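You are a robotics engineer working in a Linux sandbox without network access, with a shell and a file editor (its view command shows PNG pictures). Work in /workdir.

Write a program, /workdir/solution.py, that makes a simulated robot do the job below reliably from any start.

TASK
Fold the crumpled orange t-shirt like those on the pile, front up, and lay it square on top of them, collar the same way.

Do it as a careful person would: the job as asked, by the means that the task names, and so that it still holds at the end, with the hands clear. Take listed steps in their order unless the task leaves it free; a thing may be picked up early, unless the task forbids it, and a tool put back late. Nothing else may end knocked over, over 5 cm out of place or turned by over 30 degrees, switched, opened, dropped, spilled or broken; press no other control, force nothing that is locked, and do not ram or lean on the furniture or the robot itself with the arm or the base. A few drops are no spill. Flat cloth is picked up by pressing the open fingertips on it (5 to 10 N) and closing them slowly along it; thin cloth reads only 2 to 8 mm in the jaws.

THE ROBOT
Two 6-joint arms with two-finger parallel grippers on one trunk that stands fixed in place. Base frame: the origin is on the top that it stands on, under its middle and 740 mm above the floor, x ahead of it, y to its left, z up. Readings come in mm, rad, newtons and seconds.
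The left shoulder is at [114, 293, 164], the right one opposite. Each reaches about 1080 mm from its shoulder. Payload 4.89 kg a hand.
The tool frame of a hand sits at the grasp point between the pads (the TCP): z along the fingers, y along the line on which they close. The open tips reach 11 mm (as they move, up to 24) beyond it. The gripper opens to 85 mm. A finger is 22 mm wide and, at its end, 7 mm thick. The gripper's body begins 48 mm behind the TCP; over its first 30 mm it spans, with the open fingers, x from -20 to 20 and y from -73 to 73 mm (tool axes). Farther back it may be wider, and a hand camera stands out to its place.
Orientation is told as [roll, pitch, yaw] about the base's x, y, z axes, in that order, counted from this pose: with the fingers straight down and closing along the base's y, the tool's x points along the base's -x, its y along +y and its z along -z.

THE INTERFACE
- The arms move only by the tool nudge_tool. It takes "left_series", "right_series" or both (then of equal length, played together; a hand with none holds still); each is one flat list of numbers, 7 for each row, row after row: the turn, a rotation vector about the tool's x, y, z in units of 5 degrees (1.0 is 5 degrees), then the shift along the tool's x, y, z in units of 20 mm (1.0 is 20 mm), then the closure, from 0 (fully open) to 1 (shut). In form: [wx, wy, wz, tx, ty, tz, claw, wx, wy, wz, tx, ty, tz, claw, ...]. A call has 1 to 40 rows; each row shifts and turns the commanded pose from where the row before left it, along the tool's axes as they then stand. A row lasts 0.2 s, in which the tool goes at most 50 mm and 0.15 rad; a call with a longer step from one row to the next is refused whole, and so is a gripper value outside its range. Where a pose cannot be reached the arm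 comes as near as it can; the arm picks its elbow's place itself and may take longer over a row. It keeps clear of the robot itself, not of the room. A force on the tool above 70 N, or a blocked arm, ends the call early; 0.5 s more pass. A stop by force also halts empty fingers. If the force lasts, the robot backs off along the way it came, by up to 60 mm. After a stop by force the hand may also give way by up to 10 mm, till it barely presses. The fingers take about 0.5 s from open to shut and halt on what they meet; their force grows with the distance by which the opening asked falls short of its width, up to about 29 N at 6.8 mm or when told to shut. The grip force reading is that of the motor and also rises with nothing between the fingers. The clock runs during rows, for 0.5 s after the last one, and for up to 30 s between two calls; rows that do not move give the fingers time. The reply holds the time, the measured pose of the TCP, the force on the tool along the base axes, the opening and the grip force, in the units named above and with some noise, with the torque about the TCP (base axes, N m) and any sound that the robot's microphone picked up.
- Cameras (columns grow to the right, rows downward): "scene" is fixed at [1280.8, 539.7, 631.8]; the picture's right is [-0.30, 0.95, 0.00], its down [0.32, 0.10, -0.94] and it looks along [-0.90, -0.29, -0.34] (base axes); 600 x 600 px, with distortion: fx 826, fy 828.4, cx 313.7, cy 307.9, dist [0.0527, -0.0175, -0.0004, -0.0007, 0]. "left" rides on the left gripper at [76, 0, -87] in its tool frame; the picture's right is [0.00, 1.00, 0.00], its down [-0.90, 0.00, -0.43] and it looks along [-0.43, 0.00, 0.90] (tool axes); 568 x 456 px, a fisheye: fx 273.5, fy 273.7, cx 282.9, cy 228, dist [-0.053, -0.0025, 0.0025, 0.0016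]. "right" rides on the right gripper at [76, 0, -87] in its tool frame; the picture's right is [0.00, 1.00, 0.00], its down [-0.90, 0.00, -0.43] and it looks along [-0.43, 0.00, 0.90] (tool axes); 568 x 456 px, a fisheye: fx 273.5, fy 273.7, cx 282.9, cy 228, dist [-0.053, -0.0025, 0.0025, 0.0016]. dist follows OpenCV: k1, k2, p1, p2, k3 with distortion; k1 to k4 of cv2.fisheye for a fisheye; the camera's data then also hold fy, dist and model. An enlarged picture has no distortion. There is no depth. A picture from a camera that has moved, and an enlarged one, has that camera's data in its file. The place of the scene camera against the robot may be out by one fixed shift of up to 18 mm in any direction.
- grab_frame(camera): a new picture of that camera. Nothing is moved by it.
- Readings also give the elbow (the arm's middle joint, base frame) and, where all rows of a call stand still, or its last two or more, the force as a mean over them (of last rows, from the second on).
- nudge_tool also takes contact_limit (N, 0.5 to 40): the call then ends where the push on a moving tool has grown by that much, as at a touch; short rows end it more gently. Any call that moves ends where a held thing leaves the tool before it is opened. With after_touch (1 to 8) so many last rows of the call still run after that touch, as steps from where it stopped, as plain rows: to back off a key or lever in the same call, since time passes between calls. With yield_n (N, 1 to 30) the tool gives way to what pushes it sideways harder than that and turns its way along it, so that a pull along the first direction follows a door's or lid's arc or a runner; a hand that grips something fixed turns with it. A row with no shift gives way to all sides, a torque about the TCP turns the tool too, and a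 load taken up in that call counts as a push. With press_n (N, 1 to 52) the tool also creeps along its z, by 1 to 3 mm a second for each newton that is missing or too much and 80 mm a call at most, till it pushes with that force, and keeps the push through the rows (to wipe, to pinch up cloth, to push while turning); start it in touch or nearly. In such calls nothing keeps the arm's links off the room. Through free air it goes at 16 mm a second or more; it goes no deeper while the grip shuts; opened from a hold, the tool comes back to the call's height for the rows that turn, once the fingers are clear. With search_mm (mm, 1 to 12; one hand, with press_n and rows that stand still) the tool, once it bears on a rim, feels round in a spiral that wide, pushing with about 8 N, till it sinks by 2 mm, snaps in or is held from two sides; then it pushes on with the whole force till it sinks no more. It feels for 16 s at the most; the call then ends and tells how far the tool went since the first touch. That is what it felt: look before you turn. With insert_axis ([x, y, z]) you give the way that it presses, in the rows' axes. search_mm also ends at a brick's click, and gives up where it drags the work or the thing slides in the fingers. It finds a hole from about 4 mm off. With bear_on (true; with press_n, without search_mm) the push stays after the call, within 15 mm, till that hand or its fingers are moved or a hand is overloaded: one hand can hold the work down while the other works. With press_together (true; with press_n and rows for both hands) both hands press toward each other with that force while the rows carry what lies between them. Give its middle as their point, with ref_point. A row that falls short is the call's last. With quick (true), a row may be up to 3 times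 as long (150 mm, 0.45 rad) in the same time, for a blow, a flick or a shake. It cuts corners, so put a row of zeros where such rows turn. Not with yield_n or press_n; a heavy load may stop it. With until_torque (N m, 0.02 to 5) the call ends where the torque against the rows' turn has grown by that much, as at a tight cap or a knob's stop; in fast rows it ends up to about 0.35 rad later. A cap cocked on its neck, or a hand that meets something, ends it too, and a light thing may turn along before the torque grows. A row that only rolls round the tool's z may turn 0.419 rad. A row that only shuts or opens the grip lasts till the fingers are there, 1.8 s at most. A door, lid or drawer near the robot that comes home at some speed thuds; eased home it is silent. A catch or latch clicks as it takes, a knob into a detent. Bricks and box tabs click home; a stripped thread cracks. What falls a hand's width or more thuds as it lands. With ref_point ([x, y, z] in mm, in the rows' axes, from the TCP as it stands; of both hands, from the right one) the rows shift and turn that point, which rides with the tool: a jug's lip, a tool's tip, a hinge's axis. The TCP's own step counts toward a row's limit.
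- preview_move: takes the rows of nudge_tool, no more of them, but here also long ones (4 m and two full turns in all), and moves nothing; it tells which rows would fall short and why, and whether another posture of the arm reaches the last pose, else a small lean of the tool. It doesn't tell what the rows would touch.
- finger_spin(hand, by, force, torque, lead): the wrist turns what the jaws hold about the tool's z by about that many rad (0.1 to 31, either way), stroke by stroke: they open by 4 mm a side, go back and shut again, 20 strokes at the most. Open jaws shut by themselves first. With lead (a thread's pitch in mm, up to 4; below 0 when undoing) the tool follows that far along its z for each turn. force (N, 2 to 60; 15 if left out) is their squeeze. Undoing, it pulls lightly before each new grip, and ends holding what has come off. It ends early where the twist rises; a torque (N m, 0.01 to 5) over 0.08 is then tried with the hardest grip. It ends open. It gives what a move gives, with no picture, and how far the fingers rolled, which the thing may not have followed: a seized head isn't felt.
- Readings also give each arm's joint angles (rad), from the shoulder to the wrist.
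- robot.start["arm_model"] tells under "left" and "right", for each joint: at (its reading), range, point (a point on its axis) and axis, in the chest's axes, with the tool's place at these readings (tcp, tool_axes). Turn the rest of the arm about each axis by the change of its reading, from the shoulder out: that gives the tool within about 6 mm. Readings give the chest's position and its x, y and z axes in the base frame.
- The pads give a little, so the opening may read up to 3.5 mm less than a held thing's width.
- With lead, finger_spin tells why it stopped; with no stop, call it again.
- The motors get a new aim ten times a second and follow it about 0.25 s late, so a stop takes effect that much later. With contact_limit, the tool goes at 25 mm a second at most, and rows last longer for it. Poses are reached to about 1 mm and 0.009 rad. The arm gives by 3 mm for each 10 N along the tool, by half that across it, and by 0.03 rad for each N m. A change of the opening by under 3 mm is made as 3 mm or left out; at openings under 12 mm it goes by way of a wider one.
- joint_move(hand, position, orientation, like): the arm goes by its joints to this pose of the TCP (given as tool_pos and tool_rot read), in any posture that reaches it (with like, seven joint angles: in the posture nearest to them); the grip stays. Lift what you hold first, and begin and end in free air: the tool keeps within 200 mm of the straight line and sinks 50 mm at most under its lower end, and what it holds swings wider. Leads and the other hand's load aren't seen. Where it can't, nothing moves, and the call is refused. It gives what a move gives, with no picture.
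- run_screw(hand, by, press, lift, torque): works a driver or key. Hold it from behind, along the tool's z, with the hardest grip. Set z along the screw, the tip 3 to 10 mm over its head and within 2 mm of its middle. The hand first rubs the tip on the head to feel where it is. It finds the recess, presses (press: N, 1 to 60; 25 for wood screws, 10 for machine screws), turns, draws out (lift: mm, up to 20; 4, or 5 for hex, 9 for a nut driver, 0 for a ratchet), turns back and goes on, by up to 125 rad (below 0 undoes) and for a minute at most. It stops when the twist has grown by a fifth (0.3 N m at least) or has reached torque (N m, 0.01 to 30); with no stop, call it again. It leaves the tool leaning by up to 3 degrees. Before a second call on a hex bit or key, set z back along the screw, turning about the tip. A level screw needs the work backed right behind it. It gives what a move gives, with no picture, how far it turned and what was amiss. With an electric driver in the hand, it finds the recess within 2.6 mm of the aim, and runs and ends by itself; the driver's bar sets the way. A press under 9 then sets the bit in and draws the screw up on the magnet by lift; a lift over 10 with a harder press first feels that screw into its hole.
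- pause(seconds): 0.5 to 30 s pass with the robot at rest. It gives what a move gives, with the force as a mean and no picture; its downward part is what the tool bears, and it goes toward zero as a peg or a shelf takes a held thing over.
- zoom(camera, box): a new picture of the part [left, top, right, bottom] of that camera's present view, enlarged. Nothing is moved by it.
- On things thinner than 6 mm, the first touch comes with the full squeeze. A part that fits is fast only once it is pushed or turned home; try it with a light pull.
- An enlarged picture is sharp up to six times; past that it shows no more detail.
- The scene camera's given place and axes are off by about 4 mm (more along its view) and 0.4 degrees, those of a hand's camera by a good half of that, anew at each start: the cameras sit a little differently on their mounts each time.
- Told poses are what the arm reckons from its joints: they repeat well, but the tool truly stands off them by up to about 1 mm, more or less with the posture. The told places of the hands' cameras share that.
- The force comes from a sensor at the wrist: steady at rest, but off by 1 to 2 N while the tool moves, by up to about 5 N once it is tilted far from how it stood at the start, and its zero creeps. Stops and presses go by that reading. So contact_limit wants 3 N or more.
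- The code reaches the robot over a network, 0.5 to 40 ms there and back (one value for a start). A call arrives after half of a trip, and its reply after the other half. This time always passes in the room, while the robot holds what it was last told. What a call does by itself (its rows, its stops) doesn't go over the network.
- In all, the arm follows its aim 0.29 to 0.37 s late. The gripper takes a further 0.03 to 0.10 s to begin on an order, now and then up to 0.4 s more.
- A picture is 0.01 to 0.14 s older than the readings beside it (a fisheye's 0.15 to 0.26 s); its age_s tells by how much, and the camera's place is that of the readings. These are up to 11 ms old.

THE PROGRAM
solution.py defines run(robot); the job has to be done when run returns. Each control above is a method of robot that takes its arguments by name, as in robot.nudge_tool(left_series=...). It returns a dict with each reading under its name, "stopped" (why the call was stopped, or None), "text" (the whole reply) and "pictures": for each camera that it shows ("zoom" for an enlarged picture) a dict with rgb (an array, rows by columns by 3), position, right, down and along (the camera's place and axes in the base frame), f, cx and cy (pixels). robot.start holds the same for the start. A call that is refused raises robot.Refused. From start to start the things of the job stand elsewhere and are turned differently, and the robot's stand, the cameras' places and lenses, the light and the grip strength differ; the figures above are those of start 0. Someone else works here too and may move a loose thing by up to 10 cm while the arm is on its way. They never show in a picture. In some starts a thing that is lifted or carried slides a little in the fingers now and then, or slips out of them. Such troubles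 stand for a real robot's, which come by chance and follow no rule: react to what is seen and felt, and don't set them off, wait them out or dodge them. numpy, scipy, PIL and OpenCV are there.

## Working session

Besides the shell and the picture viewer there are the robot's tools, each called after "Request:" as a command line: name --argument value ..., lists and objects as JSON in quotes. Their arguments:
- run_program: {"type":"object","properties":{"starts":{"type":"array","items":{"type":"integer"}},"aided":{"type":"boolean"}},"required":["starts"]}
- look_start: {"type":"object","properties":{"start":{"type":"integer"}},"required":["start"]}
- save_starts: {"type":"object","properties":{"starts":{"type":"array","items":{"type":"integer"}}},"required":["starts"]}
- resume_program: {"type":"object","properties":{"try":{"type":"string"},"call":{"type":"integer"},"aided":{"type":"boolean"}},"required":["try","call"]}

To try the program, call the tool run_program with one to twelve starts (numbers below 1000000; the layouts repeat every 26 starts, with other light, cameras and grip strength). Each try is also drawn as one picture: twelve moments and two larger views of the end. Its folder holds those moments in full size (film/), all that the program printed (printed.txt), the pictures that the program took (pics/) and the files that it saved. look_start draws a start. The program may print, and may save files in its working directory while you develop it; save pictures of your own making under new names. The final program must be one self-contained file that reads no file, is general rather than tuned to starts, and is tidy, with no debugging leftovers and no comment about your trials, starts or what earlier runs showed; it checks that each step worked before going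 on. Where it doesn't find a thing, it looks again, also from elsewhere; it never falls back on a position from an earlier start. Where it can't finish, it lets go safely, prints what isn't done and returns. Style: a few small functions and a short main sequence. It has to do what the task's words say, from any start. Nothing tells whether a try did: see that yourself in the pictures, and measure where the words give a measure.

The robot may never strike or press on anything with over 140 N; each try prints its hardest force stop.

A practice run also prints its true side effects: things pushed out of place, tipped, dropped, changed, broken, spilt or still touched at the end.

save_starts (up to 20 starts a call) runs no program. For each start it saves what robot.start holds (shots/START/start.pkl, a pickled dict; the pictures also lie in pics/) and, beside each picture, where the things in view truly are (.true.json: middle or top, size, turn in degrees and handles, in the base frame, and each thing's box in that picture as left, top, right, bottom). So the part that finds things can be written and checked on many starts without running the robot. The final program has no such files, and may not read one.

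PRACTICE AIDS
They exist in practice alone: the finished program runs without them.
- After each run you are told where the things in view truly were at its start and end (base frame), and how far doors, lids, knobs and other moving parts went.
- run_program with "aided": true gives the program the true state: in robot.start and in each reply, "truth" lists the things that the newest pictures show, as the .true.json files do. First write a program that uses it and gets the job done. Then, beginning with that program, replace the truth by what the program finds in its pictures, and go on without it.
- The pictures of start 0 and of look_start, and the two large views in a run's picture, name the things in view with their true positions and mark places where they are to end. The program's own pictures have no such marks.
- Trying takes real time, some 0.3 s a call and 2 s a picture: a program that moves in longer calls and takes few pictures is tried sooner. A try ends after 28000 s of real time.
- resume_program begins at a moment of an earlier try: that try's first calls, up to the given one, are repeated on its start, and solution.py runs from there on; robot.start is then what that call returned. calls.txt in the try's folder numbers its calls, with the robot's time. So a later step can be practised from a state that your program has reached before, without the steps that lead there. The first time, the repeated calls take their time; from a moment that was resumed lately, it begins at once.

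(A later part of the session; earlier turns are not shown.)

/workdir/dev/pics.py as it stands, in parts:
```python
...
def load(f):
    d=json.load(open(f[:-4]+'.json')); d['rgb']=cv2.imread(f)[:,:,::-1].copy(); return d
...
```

View /workdir/view/c.png

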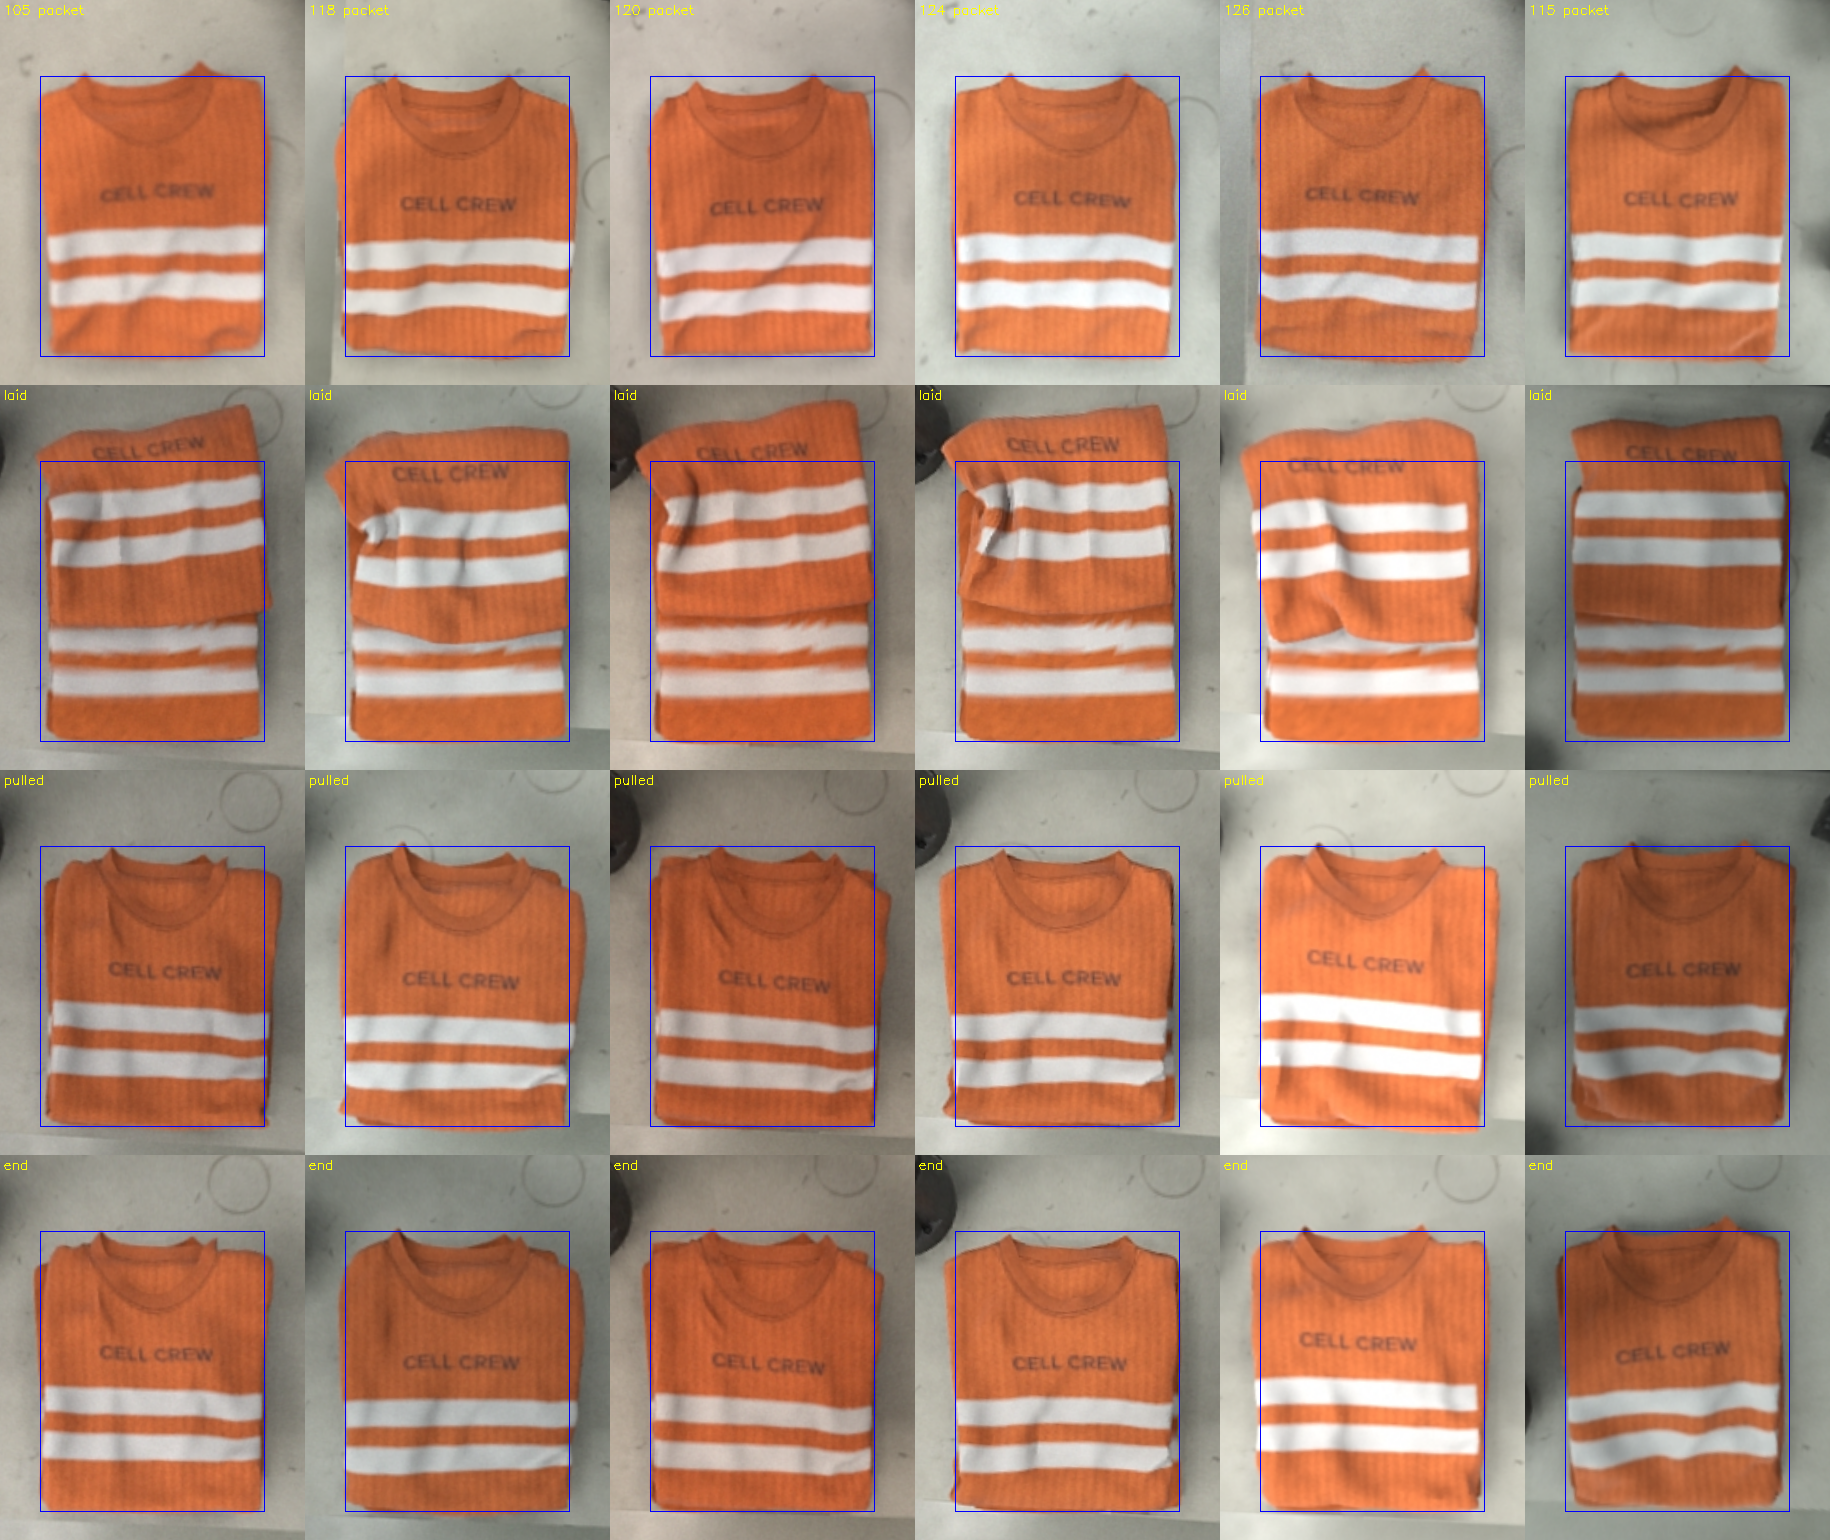

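View /workdir/runs/028_start120/film.png

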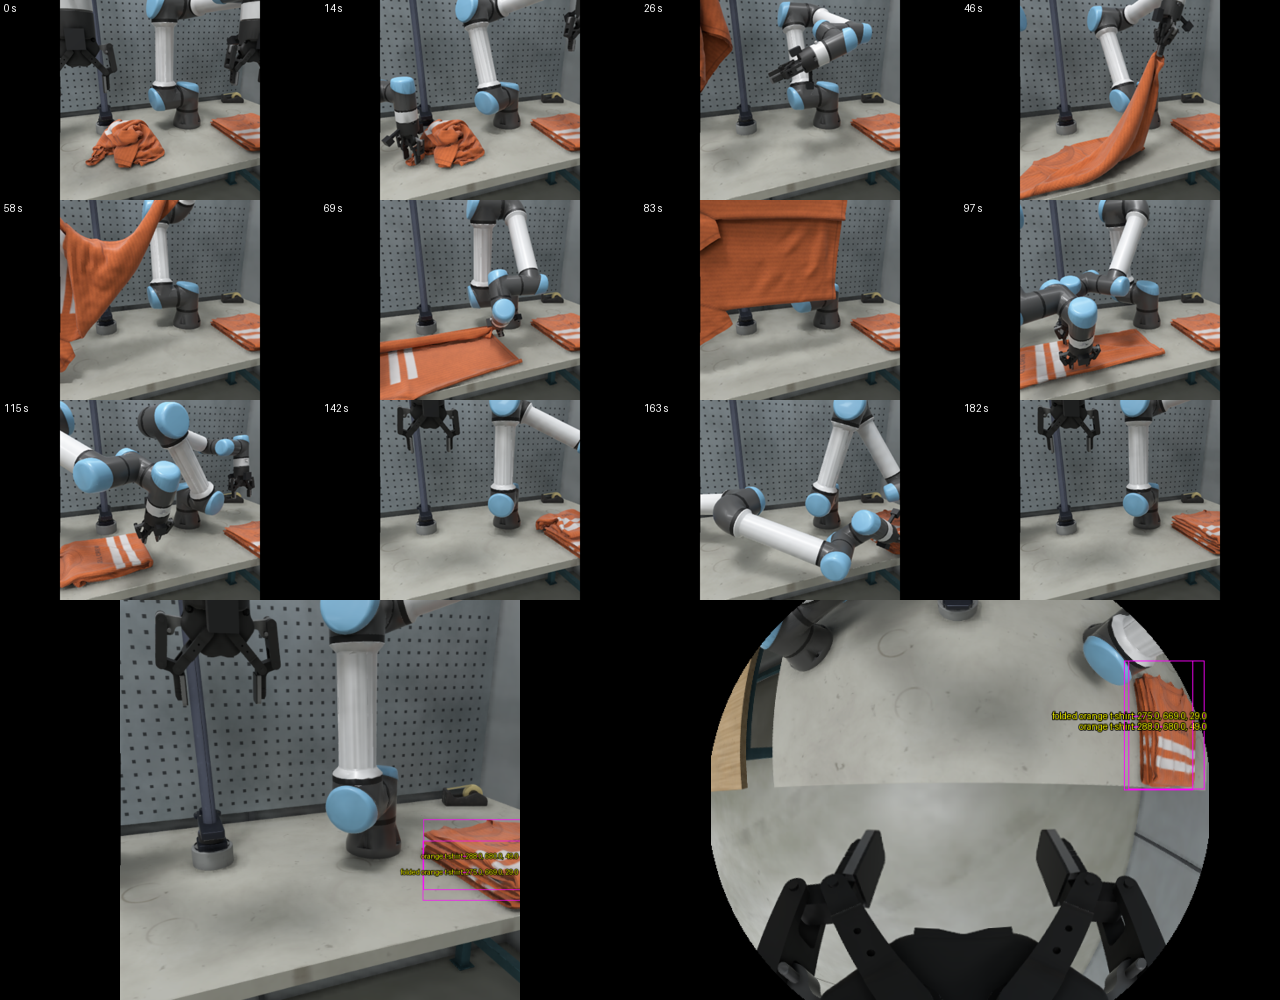

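```bash
cd /workdir && python - <<'E'
import pickle,glob,json
for r in ['027_start79','027_start78','026_start59']:
    f=sorted(glob.glob(f'runs/{r}/p*_left_inspect.pkl'))[-1]
    for t in pickle.load(open(f,'rb'))['things']: print({k:v for k,v in t.items() if k not in('box','boxes')})
for t in json.load(open('shots/1/pics/000_scene.true.json'))['things']: print(t)
E
```

```text
{'name': 'orange t-shirt', 'centre': [264.0, 712.0, 52.0], 'corners': [[429.0, 590.0, 49.0], [409.0, 860.0, 46.0], [96.0, 831.0, 48.0], [108.0, 574.0, 48.0]], 'top_z': 74.0, 'own_corners': [[138.0, 653.0, 50.0], [131.0, 736.0, 49.0], [201.0, 639.0, 53.0], [203.0, 774.0, 64.0]], 'lies_open': 0.27, 'neck': [87.0, 703.0, 41.0]}
{'name': 'folded orange t-shirt', 'centre': [251.0, 714.0, 29.0], 'size': [286.0, 372.0, 20.0], 'yaw': 95.0, 'tilt': 0, 'foot_top_z': [20.0, 39.0]}
{'name': 'folded orange t-shirt', 'centre': [244.0, 704.0, 9.0], 'size': [286.0, 372.0, 20.0], 'yaw': 93.0, 'tilt': 0, 'foot_top_z': [-4.0, 22.0]}
{'name': 'orange t-shirt', 'centre': [227.0, 709.0, 52.0], 'corners': [[393.0, 590.0, 46.0], [371.0, 857.0, 53.0], [77.0, 844.0, 45.0], [96.0, 565.0, 50.0]], 'top_z': 75.0, 'own_corners': [[83.0, 614.0, 52.0], [88.0, 732.0, 52.0], [156.0, 647.0, 51.0], [174.0, 758.0, 70.0]], 'lies_open': 0.27, 'neck': [61.0, 710.0, 41.0]}
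{'name': 'folded orange t-shirt', 'centre': [213.0, 713.0, 29.0], 'size': [286.0, 372.0, 20.0], 'yaw': 96.0, 'tilt': 0, 'foot_top_z': [20.0, 39.0]}
{'name': 'folded orange t-shirt', 'centre': [205.0, 702.0, 9.0], 'size': [286.0, 372.0, 20.0], 'yaw': 93.0, 'tilt': 0, 'foot_top_z': [-4.0, 22.0]}
{'name': 'orange t-shirt', 'centre': [294.0, 663.0, 53.0], 'corners': [[449.0, 535.0, 57.0], [434.0, 805.0, 55.0], [134.0, 791.0, 61.0], [156.0, 517.0, 41.0]], 'top_z': 83.0, 'own_corners': [[146.0, 595.0, 47.0], [149.0, 692.0, 52.0], [232.0, 609.0, 64.0], [250.0, 709.0, 57.0]], 'lies_open': 0.26, 'neck': [133.0, 647.0, 41.0]}
{'name': 'folded orange t-shirt', 'centre': [276.0, 668.0, 29.0], 'size': [286.0, 372.0, 20.0], 'yaw': 95.0, 'tilt': 0, 'foot_top_z': [20.0, 39.0]}
{'name': 'folded orange t-shirt', 'centre': [268.0, 658.0, 9.0], 'size': [286.0, 372.0, 20.0], 'yaw': 92.0, 'tilt': 0, 'foot_top_z': [-4.0, 22.0]}
{'name': 'orange t-shirt', 'centre': [245.0, 20.0, 41.0], 'corners': [[382.0, 43.0, 12.0], [281.0, 168.0, 11.0], [131.0, 8.0, 2.0], [338.0, -129.0, 10.0]], 'top_z': 125.0, 'own_corners': [[281.0, 12.0, 2.0], [353.0, 74.0, 2.0], [227.0, 77.0, 1.0], [342.0, -94.0, 1.0]], 'lies_open': 0.14, 'neck': [236.0, 26.0, 3.0], 'box': [-3, 380, 270, 614]}
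```

View /workdir/view/b.png

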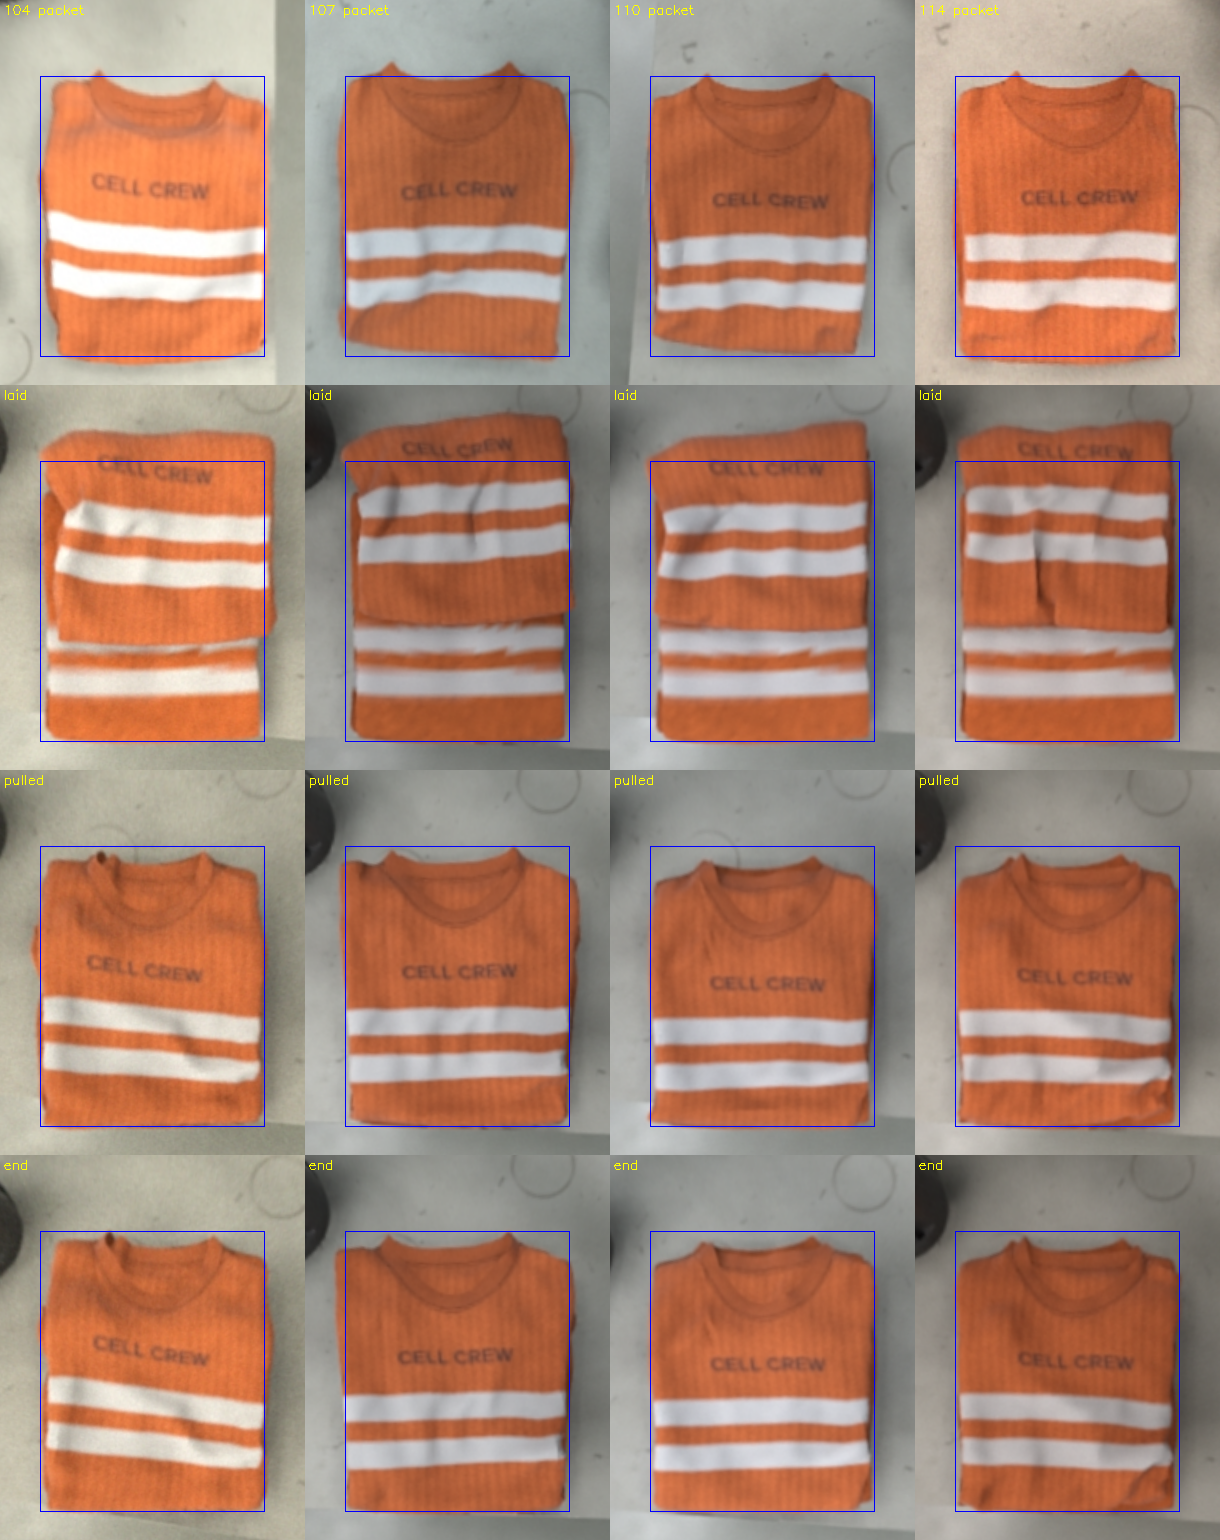

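```bash
cd /workdir && ls runs | cut -c1-3 | uniq | tr '\n' ' '; for n in $(ls runs | cut -c1-3 | uniq); do d=$(ls -d runs/${n}_* | head -1); echo "$n: $(ls -d runs/${n}_* | wc -l) $(grep -ohE "^def [a-z_]*(push|nudge|side|shove|square)[a-z_]*" $d/solution.py | cut -c5- | tr '\n' ' ')"; done; grep -n -i "side" dev/exp0*.py | head -20
```

```text
003 005 006 007 008 009 010 011 012 013 014 015 016 017 018 019 020 021 022 023 024 025 026 027 028 003: 1 
005: 1 
006: 1 
007: 3 
008: 6 
009: 12 
010: 12 lift_side fold_sides 
011: 12 lift_side side_line fold_sides 
012: 1 lift_side side_line fold_sides 
013: 1 lift_side side_line fold_sides 
014: 1 lift_side side_line fold_sides 
015: 1 lift_side side_line fold_sides 
016: 1 lift_side side_line fold_sides 
017: 12 stand_aside lift_side side_line take_side fold_sides 
018: 12 stand_aside lift_side side_line take_side fold_sides 
019: 12 stand_aside lift_side side_line take_side fold_sides 
020: 5 stand_aside lift_side side_line take_side fold_sides 
021: 3 stand_aside lift_side side_line take_side fold_sides 
022: 12 stand_aside lift_side side_line take_side fold_sides sides_of 
023: 12 square_to stand_aside lift_side side_line take_side fold_sides sides_of push_pile 
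024: 12 square_to stand_aside lift_side side_line take_side fold_sides sides_of push_pile 
025: 8 square_to stand_aside lift_side side_line take_side fold_sides sides_of push_pile 
026: 12 square_to stand_aside lift_side side_line take_side fold_sides sides_of push_pile lies_square lies_square 
027: 12 square_to stand_aside lift_side side_line take_side fold_sides sides_of push_pile lies_square 
028: 12 square_to stand_aside lift_side side_line take_side fold_sides sides_of push_pile lies_square 
1:STAGES = 'survey pick_up spread_diagonal lay_yoke take_shoulder lay_open take_side fold_sides take_cross_fold fold_half take_packet lay_on_pile inspect draw_pile_near push_pile pull_straight check_stack finish'.split()
2:TRACED = 'lowest_corner stretch side_line fold_line folded_shape bench_edge find_neck pile_under'.split()
29:    other = OTHER[pile_hand(pile)]; s = -SIDE[other]grep: runs/003_start11/solution.py: No such file or directory
```

```bash
cd /workdir && ls && wc -l src/*.py && cat src/a_core.py src/b_see.py
```

```text
dev
old
pics
runs
shots
solution.py
src
start0
view
  187 src/a_core.py
  170 src/b_see.py
  178 src/c_move.py
  134 src/d_hands.py
  181 src/e_unfold.py
  110 src/f_fold.py
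  271 src/g_stack.py
 1231 total
from collections import namedtuple
from contextlib import suppress
from dataclasses import dataclass
from functools import partial, wraps
from itertools import permutations, product

import cv2
import numpy as np
from scipy import ndimage as ndi
from scipy.spatial.transform import Rotation as Rot

HANDS = ("left", "right")
SIDE = {"left": 1, "right": -1}
OTHER = {"left": "right", "right": "left"}
EX, EY, EZ = np.eye(3)
FINGERS_DOWN = np.diag([-1.0, 1, -1])

# The right arm; the left one is its mirror image.
SHOULDER = np.array([60.0, -420, 164])
UPPER_ARM, FOREARM, WRIST_OFFSET, WRIST, TOOL = 425, 392, 134, 100, 242
JOINT_RANGE = np.array([[-2.96, 2.96], [-1.65, 1.95], [0.15, 2.86], [-1.15, 4.76], [0.25, 2.89], [-3.05, 3.05]])
OPEN, SHUT = 85, 0
CAMERA_MOUNT = np.array([76.0, 0, -87])


class Setback(Exception):
    """A step did not work out."""


class Miss(Setback):
    """A step failed without harm, and can simply be done again."""


def require(condition, trouble):
    if not condition:
        raise Setback(trouble)


# ---------------------------------------------------------------- geometry

def vec(*values):
    return np.array(values, float)


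def norm(v):
    return np.linalg.norm(v, axis=-1)


def unit(v):
    v = np.asarray(v, float)
    return v / (norm(v)[..., None] + 1e-12)


def at(point, z):
    return vec(point[0], point[1], z)


def turn(axis, degrees):
    return Rot.from_rotvec(unit(axis) * np.radians(degrees)).as_matrix()


def heading(degrees):
    return vec(np.cos(np.radians(degrees)), np.sin(np.radians(degrees)))


def bearing_of(direction):
    return np.degrees(np.arctan2(direction[1], direction[0]))


def left_of(direction):
    return vec(-direction[1], direction[0])


def rotated(offsets, degrees):
    return offsets @ turn(EZ, degrees)[:2, :2].T


def wrapped(degrees):
    return (degrees + 180) % 360 - 180


def tilted(axes, toward, degrees):
    """The tool's axes with the fingers swung toward a level direction."""
    return turn(np.cross(-EZ, at(toward, 0)), degrees) @ axes


def tool_axes(fingers, camera_side):
    z = unit(fingers)
    x = unit(camera_side - z * np.dot(camera_side, z))
    return np.column_stack([x, np.cross(z, x), z])


# ---------------------------------------------------------------- arm model

def mirror(hand):
    return vec(1, -SIDE[hand], 1)


def joints_for(hand, p, R):
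    """Joint angles for tool poses (elbow up); NaN where out of reach."""
    m = mirror(hand)
    p, R = np.reshape(p, (-1, 3)) * m, np.reshape(R, (-1, 3, 3)) * np.outer(m, m)
    z = R[:, :, 2]
    w = p - TOOL * z - SHOULDER
    with np.errstate(invalid="ignore"):
        q1 = np.arctan2(w[:, 1], w[:, 0]) - np.arcsin(WRIST_OFFSET / norm(w[:, :2]))
        out = np.column_stack([np.cos(q1), np.sin(q1), 0 * q1])
        across = np.cross(EZ, out)
        a = unit(np.cross(z, across))
        x, y = ((w - WRIST * a) * out).sum(1), w[:, 2] - WRIST * a[:, 2]
        q3 = np.arccos((x * x + y * y - UPPER_ARM ** 2 - FOREARM ** 2) / (2 * UPPER_ARM * FOREARM))
    q2 = np.arctan2(x, y) - np.arctan2(FOREARM * np.sin(q3), UPPER_ARM + FOREARM * np.cos(q3))
    q4 = (q2 + q3 + np.arctan2(a[:, 2], (a * out).sum(1)) + 1.335) % (2 * np.pi) - 1.335
    q5 = np.arccos(np.clip((z * across).sum(1), -1, 1))
    q6 = np.arctan2((a * R[:, :, 1]).sum(1), -(a * R[:, :, 0]).sum(1))
    return np.column_stack([q1, q2, q3, q4, q5, q6])


def skeleton(hand, q):
    """The arm's corner points from the shoulder to the TCP, and the tool's axes."""
    q1, q2, q3, q4, q5, q6 = np.reshape(q, (-1, 6)).T[:, :, None]
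    out = np.cos(q1) * EX + np.sin(q1) * EY
    across = np.cross(EZ, out)

    def ray(angle):
        return np.sin(angle) * out + np.cos(angle) * EZ

    a = ray(q2 + q3 - q4 + np.pi / 2)
    z = np.cos(q5) * across + np.sin(q5) * np.cross(across, a)
    x = np.sin(q6) * np.cross(z, -a) - np.cos(q6) * a
    links = [SHOULDER + 0 * a, 138 * across, UPPER_ARM * ray(q2), -131 * across, FOREARM * ray(q2 + q3),
             127 * across, WRIST * a, TOOL * z]
    m = mirror(hand)
    return np.cumsum(np.stack(links, 1), 1) * m, np.stack([x, np.cross(z, x), z], -1) * np.outer(m, m)


def rod(a, b, radius, count):
    centres = np.linspace(a, b, count, axis=-2)
    return np.concatenate([centres, np.full(centres.shape[:-1] + (1,), radius)], -1)


MAST = np.vstack([rod(vec(0, 0, 110), vec(-190, 0, 860), 18, 22), rod(vec(-80, 0, 100), vec(65, 0, 100), 30, 5),
                  [[-195, 0, 900, 60], [0, 0, 30, 50]]])


def arm_balls(hand, q):
    """Balls (x, y, z, radius) that cover the upper arm, the forearm, the wrist, the gripper and the upper arm's thick root."""
    P, R = skeleton(hand, q)

    def link(i, radius, count):
        return rod(P[:, i], P[:, i + 1], radius, count)

    def on_tool(a, b, radius, count):
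        return rod(P[:, 7] + R @ vec(*a), P[:, 7] + R @ vec(*b), radius, count)

    gripper = [on_tool((0, 0, -200), (0, 0, -100), 42, 4), on_tool((0, -48, -62), (0, 48, -62), 24, 4),
               on_tool((86, 0, -105), (86, 0, -105), 32, 1), on_tool((0, 0, -25), (0, 0, 5), 18, 2)]
    return (np.hstack([link(0, 66, 4), link(1, 48, 9), link(2, 66, 3)]), link(3, 42, 9),
            np.hstack([link(4, 48, 4), link(5, 48, 3)]), np.hstack(gripper), link(1, 80, 11)[:, :3])


def gap(a, b):
    a, b = a[..., :, None, :], b[..., None, :, :]
    return (norm(a[..., :3] - b[..., :3]) - a[..., 3] - b[..., 3]).min((-1, -2))


def margins(hand, q, bounds):
    q = np.reshape(q, (-1, 6))
    upper, fore, wrist, gripper = parts = arm_balls(hand, q)[:4]
    whole, end = np.hstack(parts), np.hstack([wrist, gripper])
    foot = rod(at(SHOULDER, 10) * mirror(hand), SHOULDER * mirror(hand), 104, 4)
    return dict(joint=300 * np.minimum(q - JOINT_RANGE[:, 0], JOINT_RANGE[:, 1] - q).min(1),
                back=(whole[..., 0] - whole[..., 3]).min(1) - bounds[0],
                front=bounds[1] - (whole[..., 0] + whole[..., 3]).max(1),
                table=(gripper[:, :-2, 2] - gripper[:, :-2, 3]).min(1), wrist=wrist[..., 2].min(1) - 75,
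                mast=gap(whole, MAST), foot=gap(end, foot), upper=gap(end, upper) - 28, fore=gap(gripper, fore))


def clearance(hand, q, bounds):
    """How far (mm) each posture keeps from the joints' ends, the bench, the workspace's bounds and the robot."""
    return np.nan_to_num(np.min(list(margins(hand, q, bounds).values()), 0), nan=-999)


def clearance_between(q_left, q_right):
    return gap(np.hstack(arm_balls("left", q_left)), np.hstack(arm_balls("right", q_right))) - 12


# ---------------------------------------------------------------- pictures

CELL = 2.0
GRID = np.stack(np.meshgrid(np.arange(-200, 760, CELL), np.arange(-1100, 1100, CELL), indexing="ij"), -1)
FINGERS_ROW = 38


def disc(radius):
    return cv2.getStructuringElement(cv2.MORPH_ELLIPSE, (2 * int(radius) + 1,) * 2)


def morph(mask, operation, radius):
    return cv2.morphologyEx(mask.astype(np.uint8), operation, disc(radius)) > 0


def blobs(mask, least):
    """The connected parts of a mask, the largest first."""
    labels, _ = ndi.label(mask)
    sizes = np.bincount(labels[mask], minlength=1)
    return [labels == i for i in np.argsort(-sizes) if sizes[i] >= least]


def lifted(points, z):
    return np.concatenate([points, np.full(points.shape[:-1] + (1,), float(z))], -1)


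def orange_in(rgb):
    red, green, blue = np.log(cv2.GaussianBlur(rgb.astype(np.float32), (0, 0), 0.8) + 4).transpose(2, 0, 1)
    redness, yellowness = red - green, green - blue
    grey = (red > np.log(60)) & (abs(redness) < 0.2)
    cast = np.median(redness[grey]) if grey.any() else 0
    return (redness - cast > 0.35) & (yellowness > 0.12) & (red > np.log(28))


class View:
    """A hand camera's picture together with the camera's place."""

    def __init__(self, data):
        self.rgb = data["rgb"]
        self.position = np.array(data["position"], float)
        self.axes = np.array([data["right"], data["down"], data["along"]], float)
        self.focal, self.centre = vec(data["f"], data["fy"]), vec(data["cx"], data["cy"])
        self.distortion = [*data["dist"][::-1], 1]
        self.orange = orange_in(self.rgb)

    def project(self, points):
        local = (points - self.position) @ self.axes.T
        angle = np.minimum(np.arctan2(norm(local[..., :2]), local[..., 2]), 1.6)
        radius = angle * np.polyval(self.distortion, angle ** 2)
        return unit(local[..., :2]) * radius[..., None] * self.focal + self.centre

    def sample(self, image, points):
        pixels = self.project(points).astype(np.float32)
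        return cv2.remap(image.astype(np.float32), pixels[..., 0], pixels[..., 1], cv2.INTER_LINEAR)

    def unhidden(self):
        """The pixels inside the lens's circle and ahead of the fingers."""
        offset = np.dstack(np.indices(self.orange.shape)[::-1]) - self.centre
        return (norm(offset) < self.focal[0]) & (offset[..., 1] < FINGERS_ROW)


class Patch:
    """Cloth as seen from above, on the grid of the bench."""

    def __init__(self, mask, orange, seen):
        self.orange = mask & orange
        self.whole = seen[mask].all()
        self.points = GRID[mask]
        self.centre = self.points.mean(0)
        self.area = len(self.points) * CELL ** 2
        self.stripes = GRID[morph(mask & ~orange, cv2.MORPH_OPEN, 4)]
        contours, _ = cv2.findContours(mask.astype(np.uint8), cv2.RETR_EXTERNAL, cv2.CHAIN_APPROX_NONE)
        columns, rows = max(contours, key=len)[:, 0].T
        self.outline = GRID[rows, columns]


def end_of(points, through, direction, band=8):
    """Where the points end along a line."""
    offsets = points - through
    near = abs(offsets @ left_of(direction)) < band
    require(near.any(), "the cloth is not where it should lie")
    return through + direction * (offsets[near] @ direction).max()


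def square_to(stripes, roughly):
    """The direction that crosses the stripes at right angles."""
    ways = [rotated(roughly, angle) for angle in np.arange(-20, 20, 0.5)]
    return min(ways, key=lambda way: np.ptp(np.percentile(stripes @ way, [1, 99])))


def patches(views, z, half_width=np.inf):
    """The pieces of cloth that all views agree on at a height, the largest first."""
    points = lifted(GRID, z)
    seen = np.array([view.sample(view.unhidden(), points) > 0.5 for view in views])
    orange = [morph(view.sample(view.orange, points) > 0.5, cv2.MORPH_OPEN, 1) for view in views]
    cloth = [ndi.binary_fill_holes(morph(mask, cv2.MORPH_CLOSE, 12)) for mask in orange]

    def agreed(masks):
        return np.any(masks, 0) & (masks | ~seen).all(0) & (abs(GRID[..., 1]) < half_width)

    return [Patch(mask, agreed(orange), seen.any(0)) for mask in blobs(agreed(cloth), 8000 / CELL ** 2)]


def bench_edge(views):
    """The x at which the bench's top ends: the long straight line that all views put in one place."""
    points = lifted(GRID[GRID[:, 0, 0] > 250, ::2], 0)
    scores = []
    for view in views:
        shade = view.sample(np.log(view.rgb.mean(2) + 4), points)
        usable = view.sample(morph(view.unhidden() & ~view.orange, cv2.MORPH_ERODE, 4), points) > 0.5
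        step = abs(ndi.gaussian_filter(shade, (1.5, 5), order=(1, 0))) * usable
        near = abs(points[0, :, 1] - view.position[1]) < 450
        scores.append(np.percentile(step[:, near], 60, axis=1))
    score = ndi.gaussian_filter1d(np.min(ndi.maximum_filter1d(scores, 5), 0), 2)
    return points[score.argmax(), 0, 0] if score.max() > 0.004 else None


Rectangle = namedtuple("Rectangle", "centre collar length width")


def folded_shape(patch):
    """A folded shirt's rectangle; the collar lies at the end away from the stripes."""
    centre, size, angle = cv2.minAreaRect(patch.outline.astype(np.float32))
    along = heading(angle if size[0] > size[1] else angle + 90)
    require(len(patch.stripes) > 500, "no stripes show on the folded shirt")
    collar = along * np.sign((centre - patch.stripes.mean(0)) @ along)
    return Rectangle(vec(*centre), collar, max(size), min(size))


def neckline(across):
    """Points of the shirt's top edge, upward and leftward from the middle of its neck."""
    return np.column_stack([np.interp(abs(across), [0, 30, 55, 77, 90, 211], [0, 2, 9, 19, 4, -39]), across])


def find_neck(patch, bearings, across):
    """The middle of the neck on the side toward the robot, the bearing in which it points, and the outline's misfit."""
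    rim = patch.orange & ~ndi.binary_erosion(patch.orange)
    distance = CELL * cv2.distanceTransform((~rim).astype(np.uint8), cv2.DIST_L2, 3)
    places = GRID[rim & (np.cumsum(patch.orange, 0) < 4)]
    fits = []
    for bearing in bearings:
        points = places[:, None] + rotated(neckline(across), bearing)
        misfits = ndi.map_coordinates(distance, ((points - GRID[0, 0]) / CELL).T, order=1, mode="nearest")
        misfits = np.sqrt((misfits ** 2).mean(0))
        fits.append((places[misfits.argmin()], bearing, misfits.min()))
    return min(fits, key=lambda fit: fit[2])


def lowest_corner(views, holder):
    """A point just above the lowest tip of the cloth that hangs from a hand, carved out of its outlines."""
    offsets = np.stack(np.meshgrid(*[np.arange(-220, 220, 4.0)] * 2), -1)
    shapes = [morph(np.any(blobs(view.orange, 600)[:1] or [view.orange], 0), cv2.MORPH_CLOSE, 5) for view in views]
    shapes = [morph(shape, cv2.MORPH_DILATE, 1) for shape in shapes]

    def sections(points):
        inside = np.all([view.sample(shape, points) > 0.5 for view, shape in zip(views, shapes)], 0)
        return [points[mask] for mask in blobs(inside, 3)]

    levels = holder[2] - np.arange(820, 200, -4)
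    for z in levels:
        # The lines of sight sink on behind a low tip, so the sections are cones that sink faster.
        heights = z - norm(offsets) * max(TIP_HEIGHT - z, 0) / 150
        cone = np.dstack([holder[:2] + offsets, np.maximum(heights, levels[0])])
        for tip in sections(cone):
            near = [point for part in sections(cone + 20 * EZ) for point in part[norm(part - tip.mean(0)) < 45]]
            if near:
                return np.mean(near, 0)
    raise Setback("the hanging shirt is not in sight")
```

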